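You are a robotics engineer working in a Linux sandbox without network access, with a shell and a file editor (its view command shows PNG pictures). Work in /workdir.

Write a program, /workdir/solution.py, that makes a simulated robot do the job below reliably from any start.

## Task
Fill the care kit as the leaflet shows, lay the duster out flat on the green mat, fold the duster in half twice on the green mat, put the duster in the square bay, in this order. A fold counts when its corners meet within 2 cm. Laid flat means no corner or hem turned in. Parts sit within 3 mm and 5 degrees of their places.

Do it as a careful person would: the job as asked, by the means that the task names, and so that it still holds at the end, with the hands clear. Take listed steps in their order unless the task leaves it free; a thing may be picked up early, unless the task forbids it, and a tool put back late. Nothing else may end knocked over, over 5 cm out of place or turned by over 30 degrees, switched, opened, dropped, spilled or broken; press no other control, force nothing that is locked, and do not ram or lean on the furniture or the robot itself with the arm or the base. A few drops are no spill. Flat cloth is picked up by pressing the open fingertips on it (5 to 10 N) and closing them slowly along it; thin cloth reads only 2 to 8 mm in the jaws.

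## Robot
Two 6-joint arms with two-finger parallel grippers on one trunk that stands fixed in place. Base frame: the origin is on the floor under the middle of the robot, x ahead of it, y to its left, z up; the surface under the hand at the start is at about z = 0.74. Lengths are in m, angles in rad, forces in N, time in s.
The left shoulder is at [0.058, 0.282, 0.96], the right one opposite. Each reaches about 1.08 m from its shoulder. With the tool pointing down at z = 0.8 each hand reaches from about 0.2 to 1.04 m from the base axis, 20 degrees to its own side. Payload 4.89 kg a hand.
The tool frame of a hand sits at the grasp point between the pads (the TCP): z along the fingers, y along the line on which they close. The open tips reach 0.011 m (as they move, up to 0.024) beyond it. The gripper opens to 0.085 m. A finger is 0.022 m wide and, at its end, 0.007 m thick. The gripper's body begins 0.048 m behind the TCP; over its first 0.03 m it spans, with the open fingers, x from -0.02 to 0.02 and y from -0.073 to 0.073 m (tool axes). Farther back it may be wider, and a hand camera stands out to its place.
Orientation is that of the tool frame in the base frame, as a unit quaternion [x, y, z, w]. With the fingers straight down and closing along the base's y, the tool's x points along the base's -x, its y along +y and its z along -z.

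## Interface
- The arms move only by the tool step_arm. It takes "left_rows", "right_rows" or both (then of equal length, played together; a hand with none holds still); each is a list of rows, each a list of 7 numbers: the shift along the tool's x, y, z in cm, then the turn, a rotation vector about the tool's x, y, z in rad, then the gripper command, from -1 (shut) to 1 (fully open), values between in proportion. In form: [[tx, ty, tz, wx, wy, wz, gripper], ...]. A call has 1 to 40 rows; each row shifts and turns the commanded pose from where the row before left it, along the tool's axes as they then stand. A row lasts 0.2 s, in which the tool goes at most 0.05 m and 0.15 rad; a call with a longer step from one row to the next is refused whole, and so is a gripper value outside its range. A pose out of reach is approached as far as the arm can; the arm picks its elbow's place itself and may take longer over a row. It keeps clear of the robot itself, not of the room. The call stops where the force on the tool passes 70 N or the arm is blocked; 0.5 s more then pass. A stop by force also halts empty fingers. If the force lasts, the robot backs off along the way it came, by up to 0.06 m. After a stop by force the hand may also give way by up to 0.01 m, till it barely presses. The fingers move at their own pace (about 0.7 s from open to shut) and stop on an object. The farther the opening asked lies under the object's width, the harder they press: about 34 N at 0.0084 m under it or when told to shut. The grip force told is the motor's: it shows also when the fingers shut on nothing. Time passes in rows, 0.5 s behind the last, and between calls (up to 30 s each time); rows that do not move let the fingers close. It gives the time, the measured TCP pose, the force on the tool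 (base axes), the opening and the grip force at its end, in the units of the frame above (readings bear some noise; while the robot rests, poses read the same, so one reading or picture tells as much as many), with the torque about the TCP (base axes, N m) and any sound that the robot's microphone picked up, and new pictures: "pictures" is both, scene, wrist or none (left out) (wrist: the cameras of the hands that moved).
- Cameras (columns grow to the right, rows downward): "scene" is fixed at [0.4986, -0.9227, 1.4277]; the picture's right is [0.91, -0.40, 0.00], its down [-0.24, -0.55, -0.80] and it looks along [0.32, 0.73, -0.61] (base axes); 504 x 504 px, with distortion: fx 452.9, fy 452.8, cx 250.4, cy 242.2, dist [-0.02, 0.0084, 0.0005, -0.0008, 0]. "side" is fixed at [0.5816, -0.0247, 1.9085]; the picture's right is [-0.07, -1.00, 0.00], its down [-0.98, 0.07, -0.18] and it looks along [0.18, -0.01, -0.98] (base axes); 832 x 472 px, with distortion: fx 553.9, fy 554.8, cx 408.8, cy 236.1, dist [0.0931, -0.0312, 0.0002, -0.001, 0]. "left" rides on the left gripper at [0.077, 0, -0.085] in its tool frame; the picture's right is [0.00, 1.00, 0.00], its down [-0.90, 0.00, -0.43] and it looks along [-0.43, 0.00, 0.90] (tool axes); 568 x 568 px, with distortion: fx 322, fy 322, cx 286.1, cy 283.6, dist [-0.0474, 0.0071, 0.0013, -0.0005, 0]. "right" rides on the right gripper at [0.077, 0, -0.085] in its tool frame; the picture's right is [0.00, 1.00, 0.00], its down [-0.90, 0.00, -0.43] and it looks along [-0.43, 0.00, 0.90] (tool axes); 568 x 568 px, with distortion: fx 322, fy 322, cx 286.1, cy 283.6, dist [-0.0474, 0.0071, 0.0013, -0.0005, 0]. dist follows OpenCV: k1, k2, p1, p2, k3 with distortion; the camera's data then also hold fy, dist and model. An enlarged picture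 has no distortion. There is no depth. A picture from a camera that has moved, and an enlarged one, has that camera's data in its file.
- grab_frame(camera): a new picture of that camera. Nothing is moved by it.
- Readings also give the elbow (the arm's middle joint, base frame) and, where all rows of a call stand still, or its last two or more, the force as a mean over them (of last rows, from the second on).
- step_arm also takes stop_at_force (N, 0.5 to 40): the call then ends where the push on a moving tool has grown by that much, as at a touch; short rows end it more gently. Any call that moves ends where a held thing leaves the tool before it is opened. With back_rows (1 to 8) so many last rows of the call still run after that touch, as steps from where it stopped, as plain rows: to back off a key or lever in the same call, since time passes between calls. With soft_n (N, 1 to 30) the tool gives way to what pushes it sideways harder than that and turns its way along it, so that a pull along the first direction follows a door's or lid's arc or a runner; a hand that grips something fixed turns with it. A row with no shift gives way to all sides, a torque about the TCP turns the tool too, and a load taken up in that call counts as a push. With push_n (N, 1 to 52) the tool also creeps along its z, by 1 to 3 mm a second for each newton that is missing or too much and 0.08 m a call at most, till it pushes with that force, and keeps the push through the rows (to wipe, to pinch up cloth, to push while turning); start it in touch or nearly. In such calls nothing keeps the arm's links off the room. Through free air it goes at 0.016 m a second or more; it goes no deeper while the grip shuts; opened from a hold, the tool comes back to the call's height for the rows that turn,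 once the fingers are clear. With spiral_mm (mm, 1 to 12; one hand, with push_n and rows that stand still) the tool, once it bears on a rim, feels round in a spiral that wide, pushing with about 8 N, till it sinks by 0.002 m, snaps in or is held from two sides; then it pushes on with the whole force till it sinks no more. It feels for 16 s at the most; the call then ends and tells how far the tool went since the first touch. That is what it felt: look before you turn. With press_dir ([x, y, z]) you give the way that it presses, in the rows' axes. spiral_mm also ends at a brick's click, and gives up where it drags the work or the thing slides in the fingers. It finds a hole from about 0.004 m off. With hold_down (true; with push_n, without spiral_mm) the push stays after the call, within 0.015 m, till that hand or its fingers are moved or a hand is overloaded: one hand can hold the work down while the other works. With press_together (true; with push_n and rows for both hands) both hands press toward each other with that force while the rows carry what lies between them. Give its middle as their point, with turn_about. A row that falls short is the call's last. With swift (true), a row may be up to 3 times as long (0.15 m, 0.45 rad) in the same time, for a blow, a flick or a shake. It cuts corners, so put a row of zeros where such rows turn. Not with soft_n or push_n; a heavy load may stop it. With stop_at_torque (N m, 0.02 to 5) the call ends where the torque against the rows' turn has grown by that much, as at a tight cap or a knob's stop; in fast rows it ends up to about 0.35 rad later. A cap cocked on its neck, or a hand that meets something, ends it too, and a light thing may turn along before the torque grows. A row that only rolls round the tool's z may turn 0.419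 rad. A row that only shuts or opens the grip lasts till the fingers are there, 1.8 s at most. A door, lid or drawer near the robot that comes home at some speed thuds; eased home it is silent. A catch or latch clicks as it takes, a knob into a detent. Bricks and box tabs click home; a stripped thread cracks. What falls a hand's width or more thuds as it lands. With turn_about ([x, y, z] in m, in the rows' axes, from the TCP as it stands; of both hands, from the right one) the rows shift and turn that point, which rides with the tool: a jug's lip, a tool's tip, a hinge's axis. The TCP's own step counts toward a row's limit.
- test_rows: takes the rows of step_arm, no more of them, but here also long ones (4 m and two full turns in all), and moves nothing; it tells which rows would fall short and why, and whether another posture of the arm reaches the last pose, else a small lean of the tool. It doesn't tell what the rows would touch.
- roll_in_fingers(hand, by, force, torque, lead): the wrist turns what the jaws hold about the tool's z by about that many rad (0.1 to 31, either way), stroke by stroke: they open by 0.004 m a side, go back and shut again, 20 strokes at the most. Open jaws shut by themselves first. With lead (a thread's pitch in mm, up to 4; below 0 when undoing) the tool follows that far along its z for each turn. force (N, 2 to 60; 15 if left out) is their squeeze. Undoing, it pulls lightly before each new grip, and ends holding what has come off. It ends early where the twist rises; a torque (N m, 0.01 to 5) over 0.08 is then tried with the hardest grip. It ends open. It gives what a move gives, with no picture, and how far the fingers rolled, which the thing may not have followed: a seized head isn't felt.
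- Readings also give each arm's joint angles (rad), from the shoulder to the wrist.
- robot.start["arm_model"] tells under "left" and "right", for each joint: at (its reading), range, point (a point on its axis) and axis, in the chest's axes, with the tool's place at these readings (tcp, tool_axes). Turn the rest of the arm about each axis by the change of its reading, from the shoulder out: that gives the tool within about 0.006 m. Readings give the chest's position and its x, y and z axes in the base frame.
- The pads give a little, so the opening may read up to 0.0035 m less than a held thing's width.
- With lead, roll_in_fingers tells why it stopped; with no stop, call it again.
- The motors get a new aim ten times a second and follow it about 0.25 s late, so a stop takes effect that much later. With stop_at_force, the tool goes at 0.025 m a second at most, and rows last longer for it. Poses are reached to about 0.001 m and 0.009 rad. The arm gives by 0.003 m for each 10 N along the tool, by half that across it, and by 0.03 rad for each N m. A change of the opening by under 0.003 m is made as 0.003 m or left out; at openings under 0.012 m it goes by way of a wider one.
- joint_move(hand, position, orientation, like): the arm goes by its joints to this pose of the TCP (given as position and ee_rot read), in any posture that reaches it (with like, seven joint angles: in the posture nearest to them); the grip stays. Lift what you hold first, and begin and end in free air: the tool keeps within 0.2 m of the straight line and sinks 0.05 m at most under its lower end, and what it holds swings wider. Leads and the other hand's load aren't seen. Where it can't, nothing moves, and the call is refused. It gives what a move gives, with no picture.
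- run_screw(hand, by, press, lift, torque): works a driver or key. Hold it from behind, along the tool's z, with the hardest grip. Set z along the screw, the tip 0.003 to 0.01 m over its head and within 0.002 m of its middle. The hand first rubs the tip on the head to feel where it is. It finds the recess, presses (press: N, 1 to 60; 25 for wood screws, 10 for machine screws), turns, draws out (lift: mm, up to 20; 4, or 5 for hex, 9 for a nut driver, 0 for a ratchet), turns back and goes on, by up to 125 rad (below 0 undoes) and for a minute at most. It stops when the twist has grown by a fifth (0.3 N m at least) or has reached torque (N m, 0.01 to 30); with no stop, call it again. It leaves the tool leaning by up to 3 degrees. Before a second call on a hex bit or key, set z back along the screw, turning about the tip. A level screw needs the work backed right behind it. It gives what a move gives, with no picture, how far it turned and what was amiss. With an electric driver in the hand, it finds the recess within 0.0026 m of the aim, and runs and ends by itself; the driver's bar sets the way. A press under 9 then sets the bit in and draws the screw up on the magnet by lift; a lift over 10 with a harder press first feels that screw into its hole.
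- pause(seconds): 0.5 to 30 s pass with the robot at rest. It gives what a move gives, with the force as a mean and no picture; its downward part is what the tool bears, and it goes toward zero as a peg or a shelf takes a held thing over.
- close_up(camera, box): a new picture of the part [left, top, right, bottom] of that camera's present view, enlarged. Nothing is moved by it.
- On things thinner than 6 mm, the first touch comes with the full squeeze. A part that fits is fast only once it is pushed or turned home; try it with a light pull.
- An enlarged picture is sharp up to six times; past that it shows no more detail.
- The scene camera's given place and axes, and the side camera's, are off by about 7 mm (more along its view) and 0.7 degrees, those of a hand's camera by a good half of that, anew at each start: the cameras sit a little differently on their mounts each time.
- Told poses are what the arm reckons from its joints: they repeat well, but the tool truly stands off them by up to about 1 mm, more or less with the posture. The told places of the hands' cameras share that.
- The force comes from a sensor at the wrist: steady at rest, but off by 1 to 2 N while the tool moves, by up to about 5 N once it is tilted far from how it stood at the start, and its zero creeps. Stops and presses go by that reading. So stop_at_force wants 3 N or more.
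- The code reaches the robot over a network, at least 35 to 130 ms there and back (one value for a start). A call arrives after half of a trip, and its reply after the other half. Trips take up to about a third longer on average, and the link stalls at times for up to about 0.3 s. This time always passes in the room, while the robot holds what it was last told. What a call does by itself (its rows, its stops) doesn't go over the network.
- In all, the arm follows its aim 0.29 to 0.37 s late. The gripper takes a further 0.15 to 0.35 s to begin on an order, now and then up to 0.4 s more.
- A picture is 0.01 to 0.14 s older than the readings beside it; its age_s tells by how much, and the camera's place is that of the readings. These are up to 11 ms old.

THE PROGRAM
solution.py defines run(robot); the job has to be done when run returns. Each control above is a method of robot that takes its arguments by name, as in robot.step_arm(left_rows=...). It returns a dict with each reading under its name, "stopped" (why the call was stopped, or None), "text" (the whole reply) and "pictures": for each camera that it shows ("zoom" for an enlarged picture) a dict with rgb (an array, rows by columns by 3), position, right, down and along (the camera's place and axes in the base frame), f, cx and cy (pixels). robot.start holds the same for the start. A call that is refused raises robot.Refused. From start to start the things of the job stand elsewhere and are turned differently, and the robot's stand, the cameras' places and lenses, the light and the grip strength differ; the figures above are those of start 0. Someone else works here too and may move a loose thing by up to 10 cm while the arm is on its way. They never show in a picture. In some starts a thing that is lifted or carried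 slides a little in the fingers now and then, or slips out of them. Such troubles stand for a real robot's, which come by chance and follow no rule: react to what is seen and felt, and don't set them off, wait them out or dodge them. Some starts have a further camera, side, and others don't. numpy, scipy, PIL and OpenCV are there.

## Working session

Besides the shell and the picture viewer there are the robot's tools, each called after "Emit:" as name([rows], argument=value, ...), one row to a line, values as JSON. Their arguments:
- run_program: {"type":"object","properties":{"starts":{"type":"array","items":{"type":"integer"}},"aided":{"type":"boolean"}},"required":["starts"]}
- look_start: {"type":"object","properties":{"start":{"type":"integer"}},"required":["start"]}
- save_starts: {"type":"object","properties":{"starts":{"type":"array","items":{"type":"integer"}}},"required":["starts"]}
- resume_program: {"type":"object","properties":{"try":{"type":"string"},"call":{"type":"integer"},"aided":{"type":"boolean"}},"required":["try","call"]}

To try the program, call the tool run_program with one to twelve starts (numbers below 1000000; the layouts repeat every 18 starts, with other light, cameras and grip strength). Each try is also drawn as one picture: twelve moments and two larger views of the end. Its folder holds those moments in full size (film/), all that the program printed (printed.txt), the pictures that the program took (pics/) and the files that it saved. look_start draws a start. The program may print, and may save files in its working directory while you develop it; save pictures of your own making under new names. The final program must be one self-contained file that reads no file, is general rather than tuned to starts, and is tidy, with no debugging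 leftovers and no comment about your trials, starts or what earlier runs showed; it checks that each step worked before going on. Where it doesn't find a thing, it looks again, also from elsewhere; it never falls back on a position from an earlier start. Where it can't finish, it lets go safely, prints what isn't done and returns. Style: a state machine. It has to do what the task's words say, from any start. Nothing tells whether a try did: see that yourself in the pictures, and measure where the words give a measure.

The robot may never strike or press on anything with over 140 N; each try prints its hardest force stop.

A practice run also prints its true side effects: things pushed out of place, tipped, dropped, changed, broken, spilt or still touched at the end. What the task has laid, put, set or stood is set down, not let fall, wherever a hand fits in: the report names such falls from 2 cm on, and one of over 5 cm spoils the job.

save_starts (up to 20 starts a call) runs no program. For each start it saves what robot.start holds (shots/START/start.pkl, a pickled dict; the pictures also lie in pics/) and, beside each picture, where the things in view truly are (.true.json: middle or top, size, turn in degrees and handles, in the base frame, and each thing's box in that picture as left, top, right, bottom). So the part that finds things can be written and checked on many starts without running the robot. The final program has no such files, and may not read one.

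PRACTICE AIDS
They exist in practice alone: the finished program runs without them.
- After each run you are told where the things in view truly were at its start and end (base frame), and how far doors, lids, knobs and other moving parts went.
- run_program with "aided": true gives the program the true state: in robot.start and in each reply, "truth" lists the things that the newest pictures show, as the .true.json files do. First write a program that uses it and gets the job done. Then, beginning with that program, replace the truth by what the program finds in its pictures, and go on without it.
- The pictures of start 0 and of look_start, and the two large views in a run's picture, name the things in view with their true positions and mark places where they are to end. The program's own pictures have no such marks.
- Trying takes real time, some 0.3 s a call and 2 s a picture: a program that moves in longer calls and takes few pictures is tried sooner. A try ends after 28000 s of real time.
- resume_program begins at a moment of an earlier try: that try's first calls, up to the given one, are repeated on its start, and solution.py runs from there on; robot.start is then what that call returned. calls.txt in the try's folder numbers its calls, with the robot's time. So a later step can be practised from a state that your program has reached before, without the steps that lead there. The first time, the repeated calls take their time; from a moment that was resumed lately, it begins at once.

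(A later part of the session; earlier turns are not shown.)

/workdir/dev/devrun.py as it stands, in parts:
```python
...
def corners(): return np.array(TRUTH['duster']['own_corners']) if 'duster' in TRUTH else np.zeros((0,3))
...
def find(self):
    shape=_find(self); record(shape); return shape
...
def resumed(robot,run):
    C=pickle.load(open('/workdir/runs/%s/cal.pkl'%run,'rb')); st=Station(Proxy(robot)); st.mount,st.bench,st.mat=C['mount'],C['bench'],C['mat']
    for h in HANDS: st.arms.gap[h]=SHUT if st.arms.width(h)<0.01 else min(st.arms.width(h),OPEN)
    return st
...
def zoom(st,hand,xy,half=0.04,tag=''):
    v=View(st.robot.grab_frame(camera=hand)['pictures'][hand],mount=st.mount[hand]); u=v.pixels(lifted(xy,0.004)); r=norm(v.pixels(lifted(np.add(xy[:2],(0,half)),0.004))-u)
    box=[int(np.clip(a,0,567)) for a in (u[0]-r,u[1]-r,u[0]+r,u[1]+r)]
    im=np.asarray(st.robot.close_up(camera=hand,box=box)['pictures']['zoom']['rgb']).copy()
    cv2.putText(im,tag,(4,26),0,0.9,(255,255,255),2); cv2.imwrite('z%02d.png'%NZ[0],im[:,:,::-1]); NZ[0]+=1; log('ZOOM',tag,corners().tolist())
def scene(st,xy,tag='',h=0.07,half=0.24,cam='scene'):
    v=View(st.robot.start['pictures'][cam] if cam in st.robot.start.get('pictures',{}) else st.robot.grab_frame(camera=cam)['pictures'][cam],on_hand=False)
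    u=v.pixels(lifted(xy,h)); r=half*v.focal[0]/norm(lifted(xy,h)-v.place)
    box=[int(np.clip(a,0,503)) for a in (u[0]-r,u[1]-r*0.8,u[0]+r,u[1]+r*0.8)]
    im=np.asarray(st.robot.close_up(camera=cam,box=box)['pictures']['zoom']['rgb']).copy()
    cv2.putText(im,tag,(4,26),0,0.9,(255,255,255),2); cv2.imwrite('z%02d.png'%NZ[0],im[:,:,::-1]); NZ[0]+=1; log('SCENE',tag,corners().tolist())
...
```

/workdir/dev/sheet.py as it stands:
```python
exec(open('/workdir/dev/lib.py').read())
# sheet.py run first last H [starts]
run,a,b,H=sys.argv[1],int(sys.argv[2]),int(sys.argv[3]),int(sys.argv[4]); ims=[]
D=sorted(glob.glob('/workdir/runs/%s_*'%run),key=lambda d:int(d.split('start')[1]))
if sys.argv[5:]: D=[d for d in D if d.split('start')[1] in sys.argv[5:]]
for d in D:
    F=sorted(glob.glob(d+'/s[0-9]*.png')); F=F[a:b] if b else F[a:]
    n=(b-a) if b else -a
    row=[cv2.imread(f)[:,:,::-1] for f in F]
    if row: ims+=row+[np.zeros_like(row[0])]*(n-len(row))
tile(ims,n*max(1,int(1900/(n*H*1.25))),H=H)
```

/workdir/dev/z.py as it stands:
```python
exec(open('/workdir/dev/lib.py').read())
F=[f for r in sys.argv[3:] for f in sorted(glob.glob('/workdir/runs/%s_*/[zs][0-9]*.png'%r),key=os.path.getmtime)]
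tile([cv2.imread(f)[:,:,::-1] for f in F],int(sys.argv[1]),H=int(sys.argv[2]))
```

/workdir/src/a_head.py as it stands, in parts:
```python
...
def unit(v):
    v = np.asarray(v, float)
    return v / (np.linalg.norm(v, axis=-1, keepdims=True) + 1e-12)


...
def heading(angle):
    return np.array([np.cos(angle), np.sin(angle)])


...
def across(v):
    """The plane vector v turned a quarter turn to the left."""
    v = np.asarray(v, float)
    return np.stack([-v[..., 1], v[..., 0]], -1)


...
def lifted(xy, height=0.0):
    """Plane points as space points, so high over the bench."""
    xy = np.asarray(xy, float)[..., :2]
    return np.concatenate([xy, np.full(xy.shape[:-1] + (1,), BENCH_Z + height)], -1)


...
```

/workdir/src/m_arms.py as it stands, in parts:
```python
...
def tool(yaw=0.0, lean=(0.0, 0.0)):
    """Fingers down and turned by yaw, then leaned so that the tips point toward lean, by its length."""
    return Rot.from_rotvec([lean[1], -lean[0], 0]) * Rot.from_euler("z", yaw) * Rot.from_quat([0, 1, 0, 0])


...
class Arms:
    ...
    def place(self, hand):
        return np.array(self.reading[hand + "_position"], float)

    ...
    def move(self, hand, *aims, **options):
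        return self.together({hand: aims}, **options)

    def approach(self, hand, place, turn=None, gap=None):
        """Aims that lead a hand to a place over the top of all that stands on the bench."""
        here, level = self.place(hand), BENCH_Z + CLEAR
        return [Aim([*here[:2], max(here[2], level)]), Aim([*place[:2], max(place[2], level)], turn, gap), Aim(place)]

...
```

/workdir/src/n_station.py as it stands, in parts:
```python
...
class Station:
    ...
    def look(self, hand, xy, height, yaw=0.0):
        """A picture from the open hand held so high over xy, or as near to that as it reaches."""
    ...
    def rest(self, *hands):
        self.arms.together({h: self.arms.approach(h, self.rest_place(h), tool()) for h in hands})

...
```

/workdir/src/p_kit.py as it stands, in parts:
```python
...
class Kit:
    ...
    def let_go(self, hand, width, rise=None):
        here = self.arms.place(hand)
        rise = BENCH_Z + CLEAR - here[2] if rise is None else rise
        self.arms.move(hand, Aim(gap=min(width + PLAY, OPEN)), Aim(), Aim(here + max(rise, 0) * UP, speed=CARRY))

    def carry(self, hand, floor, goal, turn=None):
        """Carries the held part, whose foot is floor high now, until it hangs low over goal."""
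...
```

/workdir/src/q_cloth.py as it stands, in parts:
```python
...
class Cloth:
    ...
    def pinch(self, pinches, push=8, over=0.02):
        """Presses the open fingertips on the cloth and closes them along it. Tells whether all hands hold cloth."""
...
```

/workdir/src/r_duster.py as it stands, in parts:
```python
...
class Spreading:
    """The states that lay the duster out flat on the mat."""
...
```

View /workdir/dev/m.png

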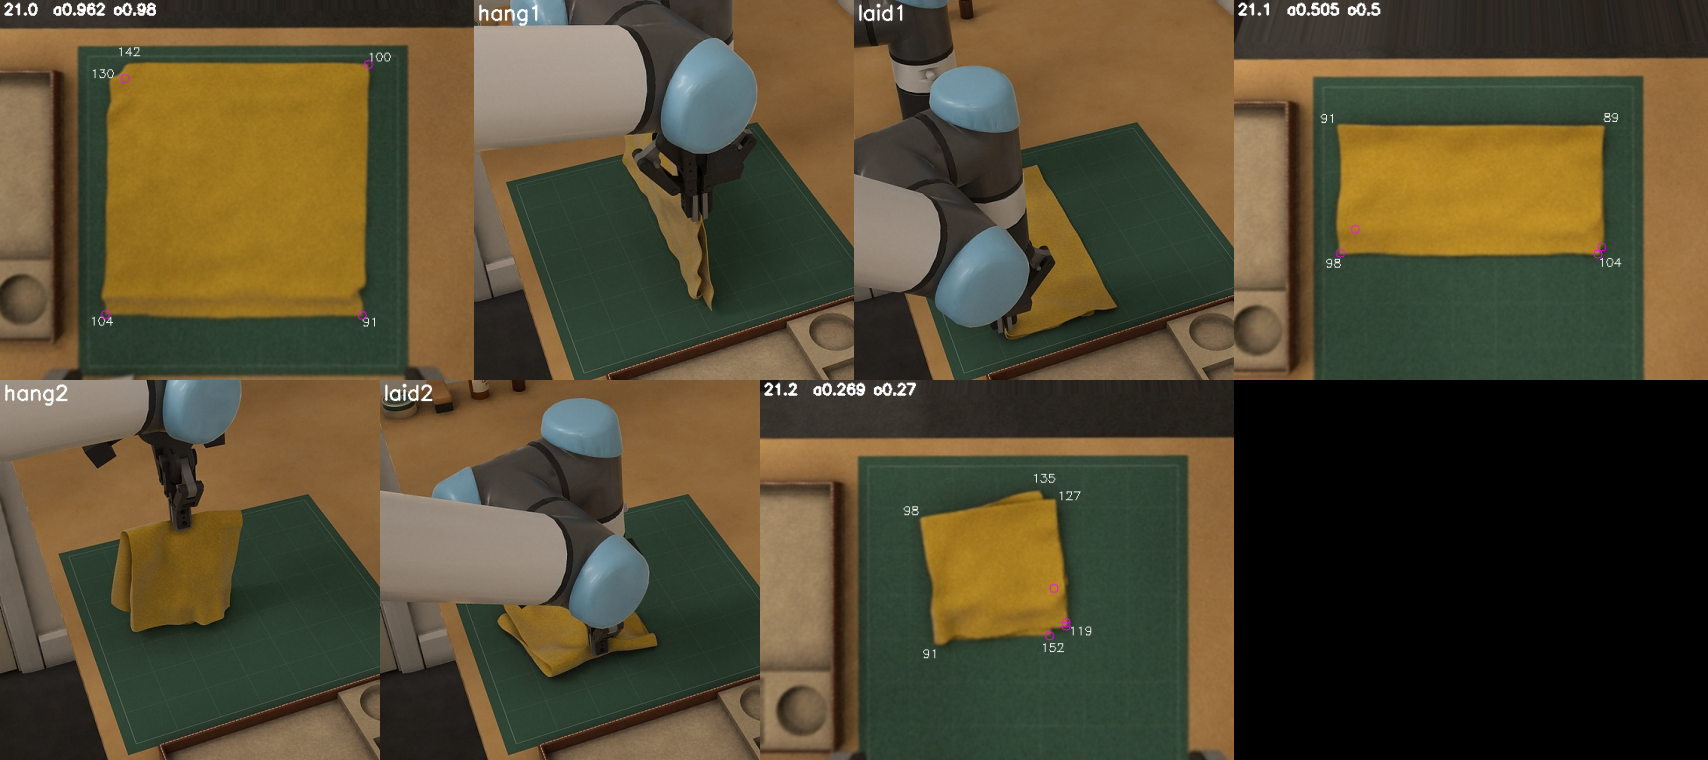

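```bash
cd /workdir; cat > dev/exp.py <<'EOF'
def rub(st,cl,hand,a,b,push,yaw,speed=0.03,wait=0):
    A=st.arms; cl.yaw[hand]=yaw; aim=cl.aim(hand,a,0.025)
    A.move(hand,*A.approach(hand,aim.place,aim.turn,SHUT),cl.aim(hand,a,0.006))
    A.move(hand,Aim(rows=3),push_n=push)
    A.move(hand,Aim(A.place(hand)+np.append(np.subtract(b,a),0),speed=speed),*[Aim(rows=wait)]*(wait>0),push_n=push)
    A.move(hand,Aim(A.place(hand)+0.05*UP))
def run(robot):
    st=resumed(robot,'018_start21'); sp=Spreading(st,None); cl=sp.cloth; A=st.arms
    sp.last_seen=sp.home
    pose=np.array([0.7642, 0.0331, -0.0127]); half=np.array([0.1445,0.1483])
    ax=heading(pose[2]); ay=across(ax); gap=0.04
    P={h:Pinch(pose[:2]+SIDE[h]*(half[1]-0.014)*ay,ax,gap,0.0) for h in HANDS}
    cl.pinch(P)
    L=0.15-gap/2
    cl.carry({h:[(p.xy,L+0.04)] for h,p in P.items()},speed=0.06)
    scene(st,(0.765,-0.1),'hang1',h=0.05,half=0.05)
    cl.carry({h:[((0.66,p.xy[1]),L+0.015),((0.84,p.xy[1]),0.012)] for h,p in P.items()},speed=0.08)
    cl.let_go({h:p._replace(gap=0.02) for h,p in P.items()})
    sh=sp.find()
    k=corners()[1,:2]; d=unit([-1,-1])
    st.look('right',k,0.07); zoom(st,'right',k,0.04,tag='up')
    st.look('right',k+(0,0.06),0.05,1.57); zoom(st,'right',k,0.04,tag='up')
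    st.rest('right')
    cl.yaw['left']=0.0; hold=k+(0.04,0.2); aim=cl.aim('left',hold,0.02)
    A.move('left',*A.approach('left',aim.place,aim.turn,SHUT),cl.aim('left',hold,0.005))
    A.move('left',Aim(rows=3),push_n=12,hold_down=True)
    rub(st,cl,'right',k-0.02*d,k+0.016*d,4,-np.pi/4,0.015,wait=15)
    A.move('right',*A.approach('right',lifted(k,0.07),tool(),OPEN)); zoom(st,'right',k,0.04,tag='wiped')
    A.move('left',Aim(A.place('left')+0.05*UP))
    sp.find()
EOF
```

```text
(no output)
```

Emit:
resume_program(try="018_start21", call=124, aided=true)

```text
start 21: the program ran to its end; ended at 400 s after 38 calls; force stops 0; side effects: none; picture: runs/024_start21/film.png
truly, at the start (base frame, m): wax tin middle [0.725, 0.244, 0.753], turned -62.0 degrees; horsehair brush middle [0.645, 0.254, 0.756], turned 6.0 degrees; balm bottle middle [0.671, 0.442, 0.779], turned -17.0 degrees; edge slicker middle [0.757, 0.354, 0.771], turned 117.0 degrees; duster middle [0.907, 0.333, 0.762], its own corners [[0.869, 0.446, 0.741], [0.887, 0.329, 0.741], [0.985, 0.302, 0.742], [0.839, 0.326, 0.741]], 18% lying open; green mat top [0.79, 0.04, 0.74], turned -90.0 degrees; square bay top [0.738, -0.27, 0.745], turned -90.0 degrees; care kit tray middle [0.78, -0.27, 0.751], turned -90.0 degrees
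truly, at the end (base frame, m): wax tin middle [0.619, 0.656, 0.753], turned 19.0 degrees; horsehair brush middle [0.69, 0.659, 0.756], turned -180.0 degrees; balm bottle middle [0.76, 0.659, 0.779], turned 73.0 degrees; edge slicker middle [0.831, 0.658, 0.771], turned -153.0 degrees; duster middle [0.774, 0.031, 0.743], its own corners [[0.708, 0.174, 0.741], [0.708, -0.096, 0.743], [0.7, -0.115, 0.741], [0.713, 0.173, 0.741]], 49% lying open; green mat top [0.79, 0.04, 0.74], turned -90.0 degrees; square bay top [0.738, -0.27, 0.745], turned -90.0 degrees; care kit tray middle [0.78, -0.27, 0.751], turned -90.0 degrees
truly, parts that move: door lever turns from 0 (shut) to 40 (open) degrees: -0 at the start, -0 to -0 on the way, -0 at the end
```

```bash
cd /workdir; cat > dev/last.sh <<'EOF'
#!/bin/bash
# last.sh cols H pattern
cd /workdir; d=$(ls -d runs/* | tail -1); echo $d; grep "${3:-SHAPE\|ZOOM\|SCENE\|STOP\|False}" $d/log.txt | cut -c1-220; tail -5 $d/printed.txt; python3 dev/z.py $1 $2 $(basename $d | cut -c1-3); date
EOF
chmod +x dev/last.sh; dev/last.sh 3 450 'SHAPE\|ZOOM\|SCENE\|STOP\|False\|rub'
```

```text
runs/024_start21
SCENE hang1 [[0.754, 0.183, 0.775], [0.766, -0.101, 0.789], [0.771, -0.117, 0.773], [0.761, 0.178, 0.775]]
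SHAPE 0  area 0.514 open 0.5 top 0.756 box [0.782, 0.0344, 0.0042] [0.1514, 0.3013] corners [[0.71, 0.183, 0.742], [0.725, -0.098, 0.743], [0.717, -0.118, 0.741], [0.713, 0.178, 0.741]]
ZOOM up [[0.71, 0.183, 0.742], [0.725, -0.098, 0.743], [0.717, -0.118, 0.741], [0.713, 0.178, 0.741]]
ZOOM up [[0.71, 0.183, 0.742], [0.725, -0.098, 0.743], [0.717, -0.118, 0.741], [0.713, 0.178, 0.741]]
   #28 t=382/186 rub  r[0.7392, -0.0838, 0.7708] F[0.2, -0.7, -0.3] w0.0 
   #29 t=383/196 rub {'push_n': 4} r[0.7393, -0.0841, 0.7662] F[-0.5, -0.3, 2.4] w0.0 
   #30 t=389/236 rub {'push_n': 4} r[0.7145, -0.1084, 0.7668] F[1.4, 1.9, 3.1] w0.0 
   #31 t=390/243 rub  r[0.7135, -0.1095, 0.8145] F[0.1, -0.6, -0.8] w0.0 
ZOOM wiped [[0.708, 0.174, 0.741], [0.708, -0.096, 0.743], [0.7, -0.115, 0.741], [0.712, 0.173, 0.741]]
SHAPE 1  area 0.494 open 0.49 top 0.756 box [0.7762, 0.0322, -0.064] [0.1465, 0.2981] corners [[0.708, 0.174, 0.741], [0.708, -0.096, 0.743], [0.7, -0.115, 0.741], [0.713, 0.173, 0.741]]
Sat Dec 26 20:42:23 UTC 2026
```

View /workdir/dev/m.png

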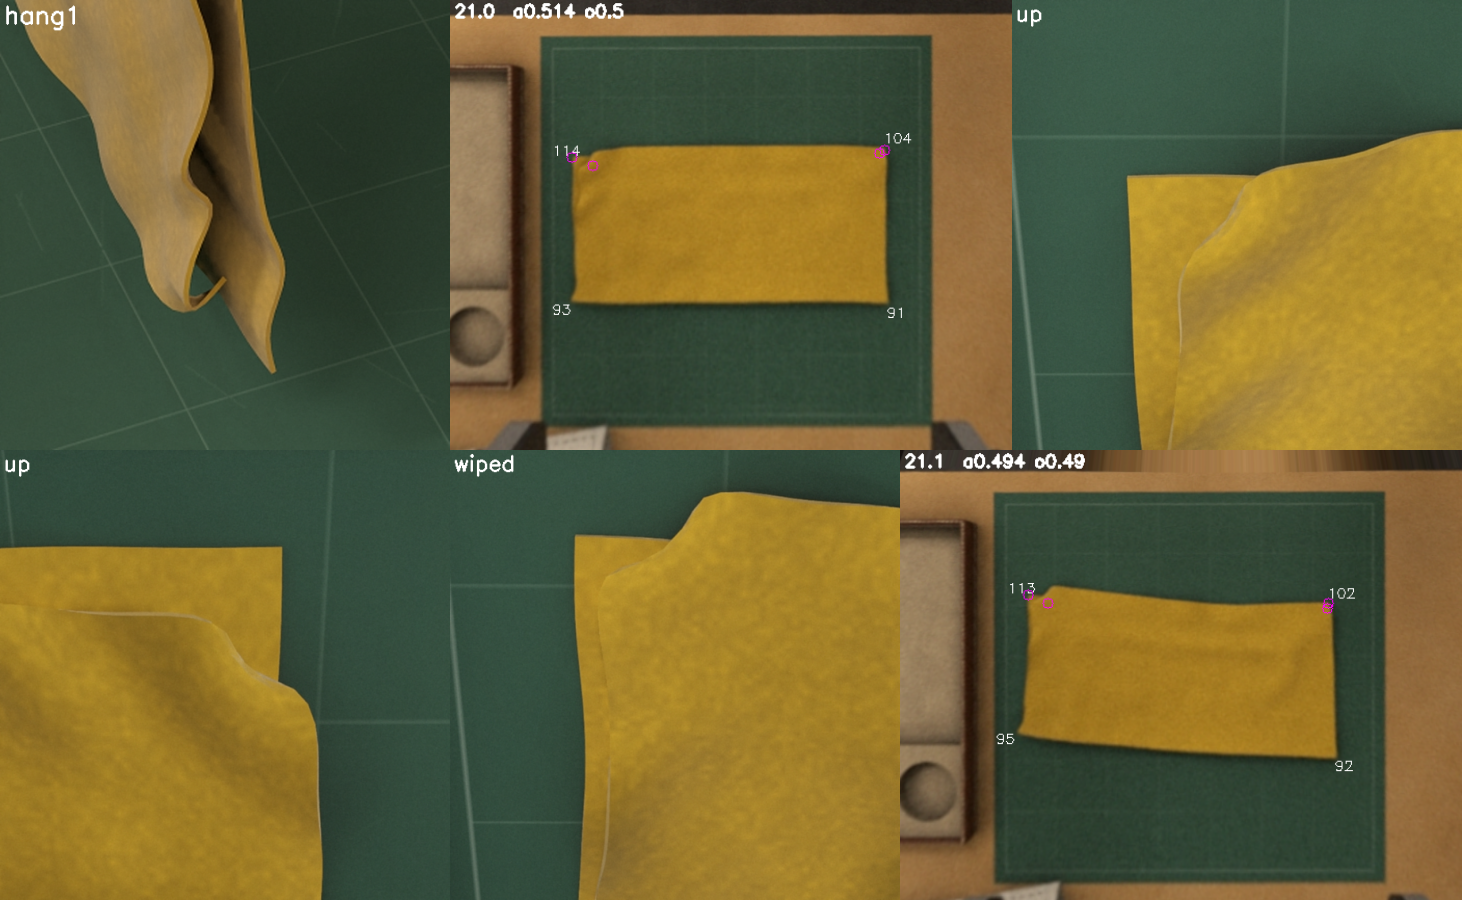

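```bash
cd /workdir; cat > dev/exp.py <<'EOF'
def rub(st,cl,hand,a,b,push,yaw,speed=0.03,wait=0):
    A=st.arms; cl.yaw[hand]=yaw; aim=cl.aim(hand,a,0.025)
    A.move(hand,*A.approach(hand,aim.place,aim.turn,SHUT),cl.aim(hand,a,0.006))
    if push: A.move(hand,Aim(rows=3),push_n=push)
    A.move(hand,Aim(A.place(hand)+np.append(np.subtract(b,a),0),speed=speed),*[Aim(rows=wait)]*(wait>0),**({'push_n':push} if push else {}))
    A.move(hand,Aim(A.place(hand)+0.05*UP))
def press(st,cl,hand,a,push,yaw,wait=5):
    A=st.arms; cl.yaw[hand]=yaw; aim=cl.aim(hand,a,0.025)
    A.move(hand,*A.approach(hand,aim.place,aim.turn,SHUT),cl.aim(hand,a,0.004))
    A.move(hand,Aim(rows=wait),push_n=push)
    A.move(hand,Aim(A.place(hand)+0.05*UP))
def run(robot):
    st=resumed(robot,'018_start21'); sp=Spreading(st,None); cl=sp.cloth; A=st.arms
    sp.last_seen=sp.home
    K=np.array([[0.622, 0.183], [0.638, -0.095], [0.907, -0.117], [0.908, 0.176]])
    P={h:Pinch(K[i]+(-0.024,-SIDE[h]*0.012),np.array([-1.,0]),0.036,1.0) for h,i in (('left',3),('right',2))}
    cl.pinch(P); cl.carry({h:[(p.xy,0.08),((0.8,p.xy[1]),0.32),((0.88,p.xy[1]),0.31),((0.60,p.xy[1]),0.03),((0.58,p.xy[1]),0.015)] for h,p in P.items()})
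    cl.let_go(P); sp.find()
    k=corners()[1,:2]; d=unit([1,-1])
    def see(tag):
        k=corners()[1,:2]
        A.move('right',*A.approach('right',lifted(k,0.07),tool(),OPEN)); zoom(st,'right',k,0.04,tag=tag); scene(st,k,tag,h=0.005,half=0.04)
    see('up')
    st.rest('right')
    cl.yaw['left']=0.0; hold=k+(-0.12,0.17); aim=cl.aim('left',hold,0.02)
    A.move('left',*A.approach('left',aim.place,aim.turn,SHUT),cl.aim('left',hold,0.005))
    A.move('left',Aim(rows=3),push_n=12,hold_down=True)
    k=corners()[1,:2]
    rub(st,cl,'right',k-0.03*d,k+0.016*d,0,np.pi/4,0.015)
    see('skimmed')
    k=corners()[1,:2]
    rub(st,cl,'right',k-0.03*d,k+0.006*d,4,np.pi/4,0.015,wait=10)
    see('wiped')
    A.move('left',Aim(A.place('left')+0.05*UP))
    sp.find()
EOF
```

```text
(no output)
```

Emit:
resume_program(try="018_start21", call=124, aided=true)

```text
start 21: the program ran to its end; ended at 398 s after 43 calls; force stops 0; side effects: none; picture: runs/025_start21/film.png
truly, at the start (base frame, m): wax tin middle [0.725, 0.244, 0.753], turned -62.0 degrees; horsehair brush middle [0.645, 0.254, 0.756], turned 6.0 degrees; balm bottle middle [0.671, 0.442, 0.779], turned -17.0 degrees; edge slicker middle [0.757, 0.354, 0.771], turned 117.0 degrees; duster middle [0.907, 0.333, 0.762], its own corners [[0.869, 0.446, 0.741], [0.887, 0.329, 0.741], [0.985, 0.302, 0.742], [0.839, 0.326, 0.741]], 18% lying open; green mat top [0.79, 0.04, 0.74], turned -90.0 degrees; square bay top [0.738, -0.27, 0.745], turned -90.0 degrees; care kit tray middle [0.78, -0.27, 0.751], turned -90.0 degrees
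truly, at the end (base frame, m): wax tin middle [0.619, 0.656, 0.753], turned 19.0 degrees; horsehair brush middle [0.69, 0.659, 0.756], turned -180.0 degrees; balm bottle middle [0.76, 0.659, 0.779], turned 73.0 degrees; edge slicker middle [0.831, 0.658, 0.771], turned -153.0 degrees; duster middle [0.695, 0.033, 0.744], its own corners [[0.832, 0.168, 0.745], [0.84, -0.071, 0.753], [0.623, -0.121, 0.75], [0.611, 0.165, 0.743]], 80% lying open; green mat top [0.79, 0.04, 0.74], turned -90.0 degrees; square bay top [0.738, -0.27, 0.745], turned -90.0 degrees; care kit tray middle [0.78, -0.27, 0.751], turned -90.0 degrees
```

```bash
cd /workdir; dev/last.sh 4 380 'SHAPE\|ZOOM\|STOP\|False\|rub'
```

```text
runs/025_start21
SHAPE 0  area 0.876 open 0.89 top 0.757 box [0.6923, 0.0366, 0.0274] [0.264, 0.297] corners [[0.821, 0.187, 0.745], [0.813, -0.095, 0.753], [0.584, -0.115, 0.757], [0.601, 0.172, 0.743]]
ZOOM up [[0.821, 0.187, 0.745], [0.813, -0.095, 0.753], [0.584, -0.115, 0.757], [0.601, 0.172, 0.743]]
   #23 t=369/136 rub  r[0.7928, -0.0735, 0.7712] F[-0.2, -1.3, -0.5] w0.0 
   #24 t=373/154 rub  r[0.8253, -0.1067, 0.771] F[0.2, 0.5, 0.0] w0.0 
   #25 t=374/160 rub  r[0.8258, -0.1069, 0.8209] F[0.5, -0.5, -0.6] w0.0 
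ZOOM skimmed [[0.821, 0.187, 0.745], [0.818, -0.1, 0.754], [0.584, -0.115, 0.757], [0.601, 0.172, 0.743]]
   #31 t=380/184 rub  r[0.797, -0.0785, 0.7707] F[-0.5, -1.2, 0.2] w0.0 
   #32 t=382/188 rub {'push_n': 4} r[0.7963, -0.0785, 0.7662] F[0.1, -0.7, 0.0] w0.0 
   #33 t=387/206 rub {'push_n': 4} r[0.8221, -0.1026, 0.7649] F[-1.9, 2.8, 4.7] w0.0 
   #34 t=388/211 rub  r[0.8225, -0.1042, 0.8126] F[0.0, -0.4, -0.7] w0.0 
ZOOM wiped [[0.832, 0.168, 0.745], [0.84, -0.071, 0.753], [0.623, -0.121, 0.75], [0.611, 0.165, 0.743]]
SHAPE 1  area 0.790 open 0.8 top 0.772 box [0.7034, 0.0349, 0.0745] [0.2442, 0.2914] corners [[0.832, 0.168, 0.745], [0.84, -0.071, 0.753], [0.623, -0.121, 0.75], [0.611, 0.165, 0.743]]
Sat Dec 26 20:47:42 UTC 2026
```

View /workdir/dev/m.png

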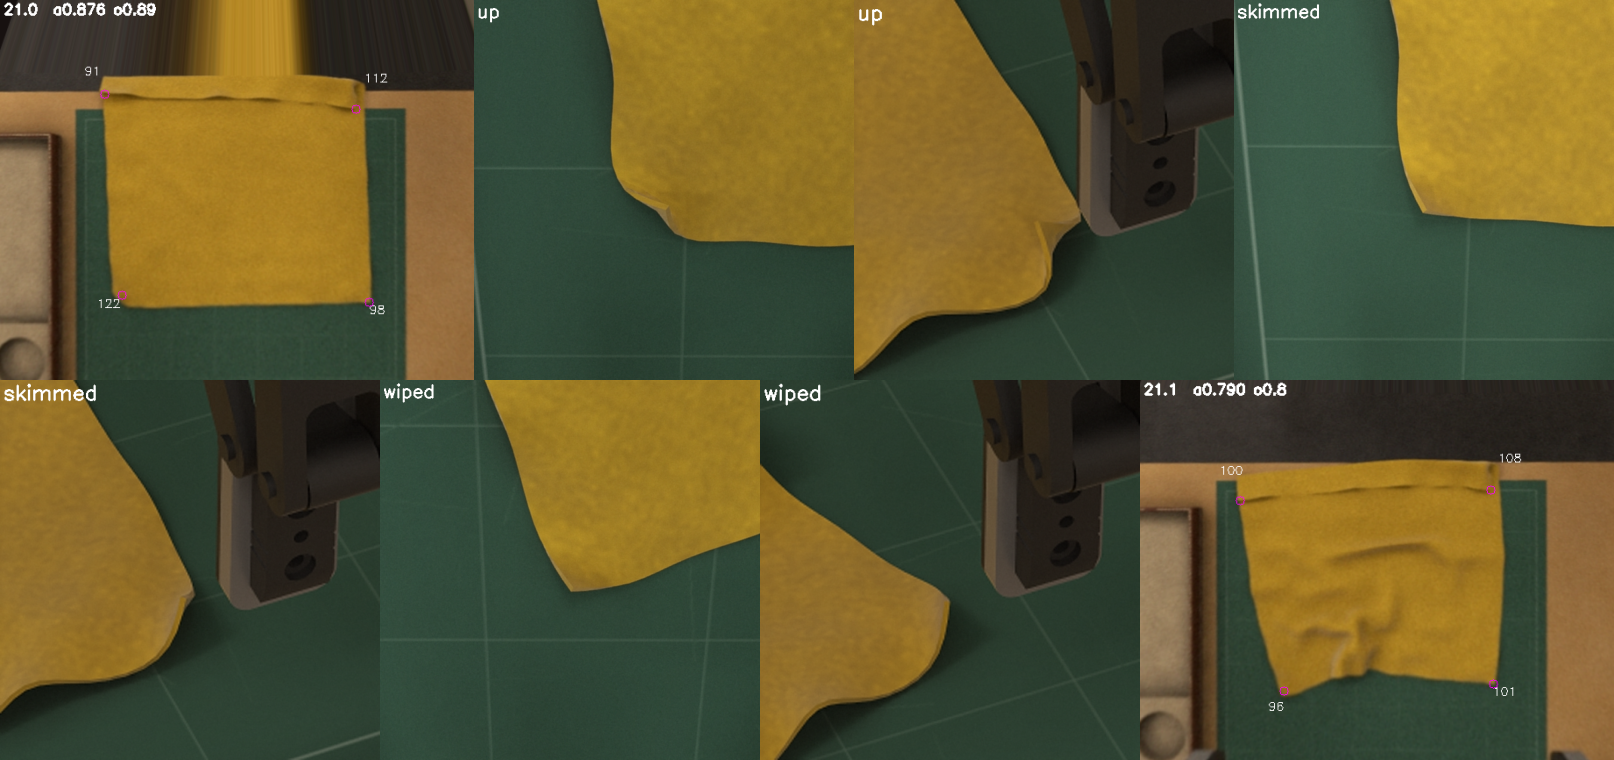

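```bash
cd /workdir; ls -d runs/018_*; python3 dev/sheet.py 018 0 7 215; cat dev/pinches.py
```

```text
runs/018_start0
runs/018_start1
runs/018_start17
runs/018_start21
runs/018_start30
runs/018_start38
runs/018_start44
runs/018_start58
runs/018_start63
runs/018_start68
import re,sys,glob,ast
for d in sorted(glob.glob('/workdir/runs/%s_*'%sys.argv[1]),key=lambda d:int(d.split('start')[1])):
    L=open(d+'/log.txt').read().split('\n'); out=[]
    for i,l in enumerate(L):
        if l.startswith('SHAPE'): out.append('[%s]'%l.split()[1])
        if l.startswith('pinch('):
            w=re.findall(r' w([\d.]+)',L[i-1]); w2=re.findall(r' w([\d.]+)',L[i+1]) if 'carry' in L[i+1] else []
            out.append(('H' if ',1)' in l else '')+'/'.join(w)+('>'+'/'.join(w2) if w2 else ' MISS'))
        if l.startswith('carry') and l.endswith('False'): out.append('LOST')
        if l.startswith('pull_taut'): out.append('t'+l.split()[-1][1:5])
    print(d.split('_')[-1],' '.join(out))
```

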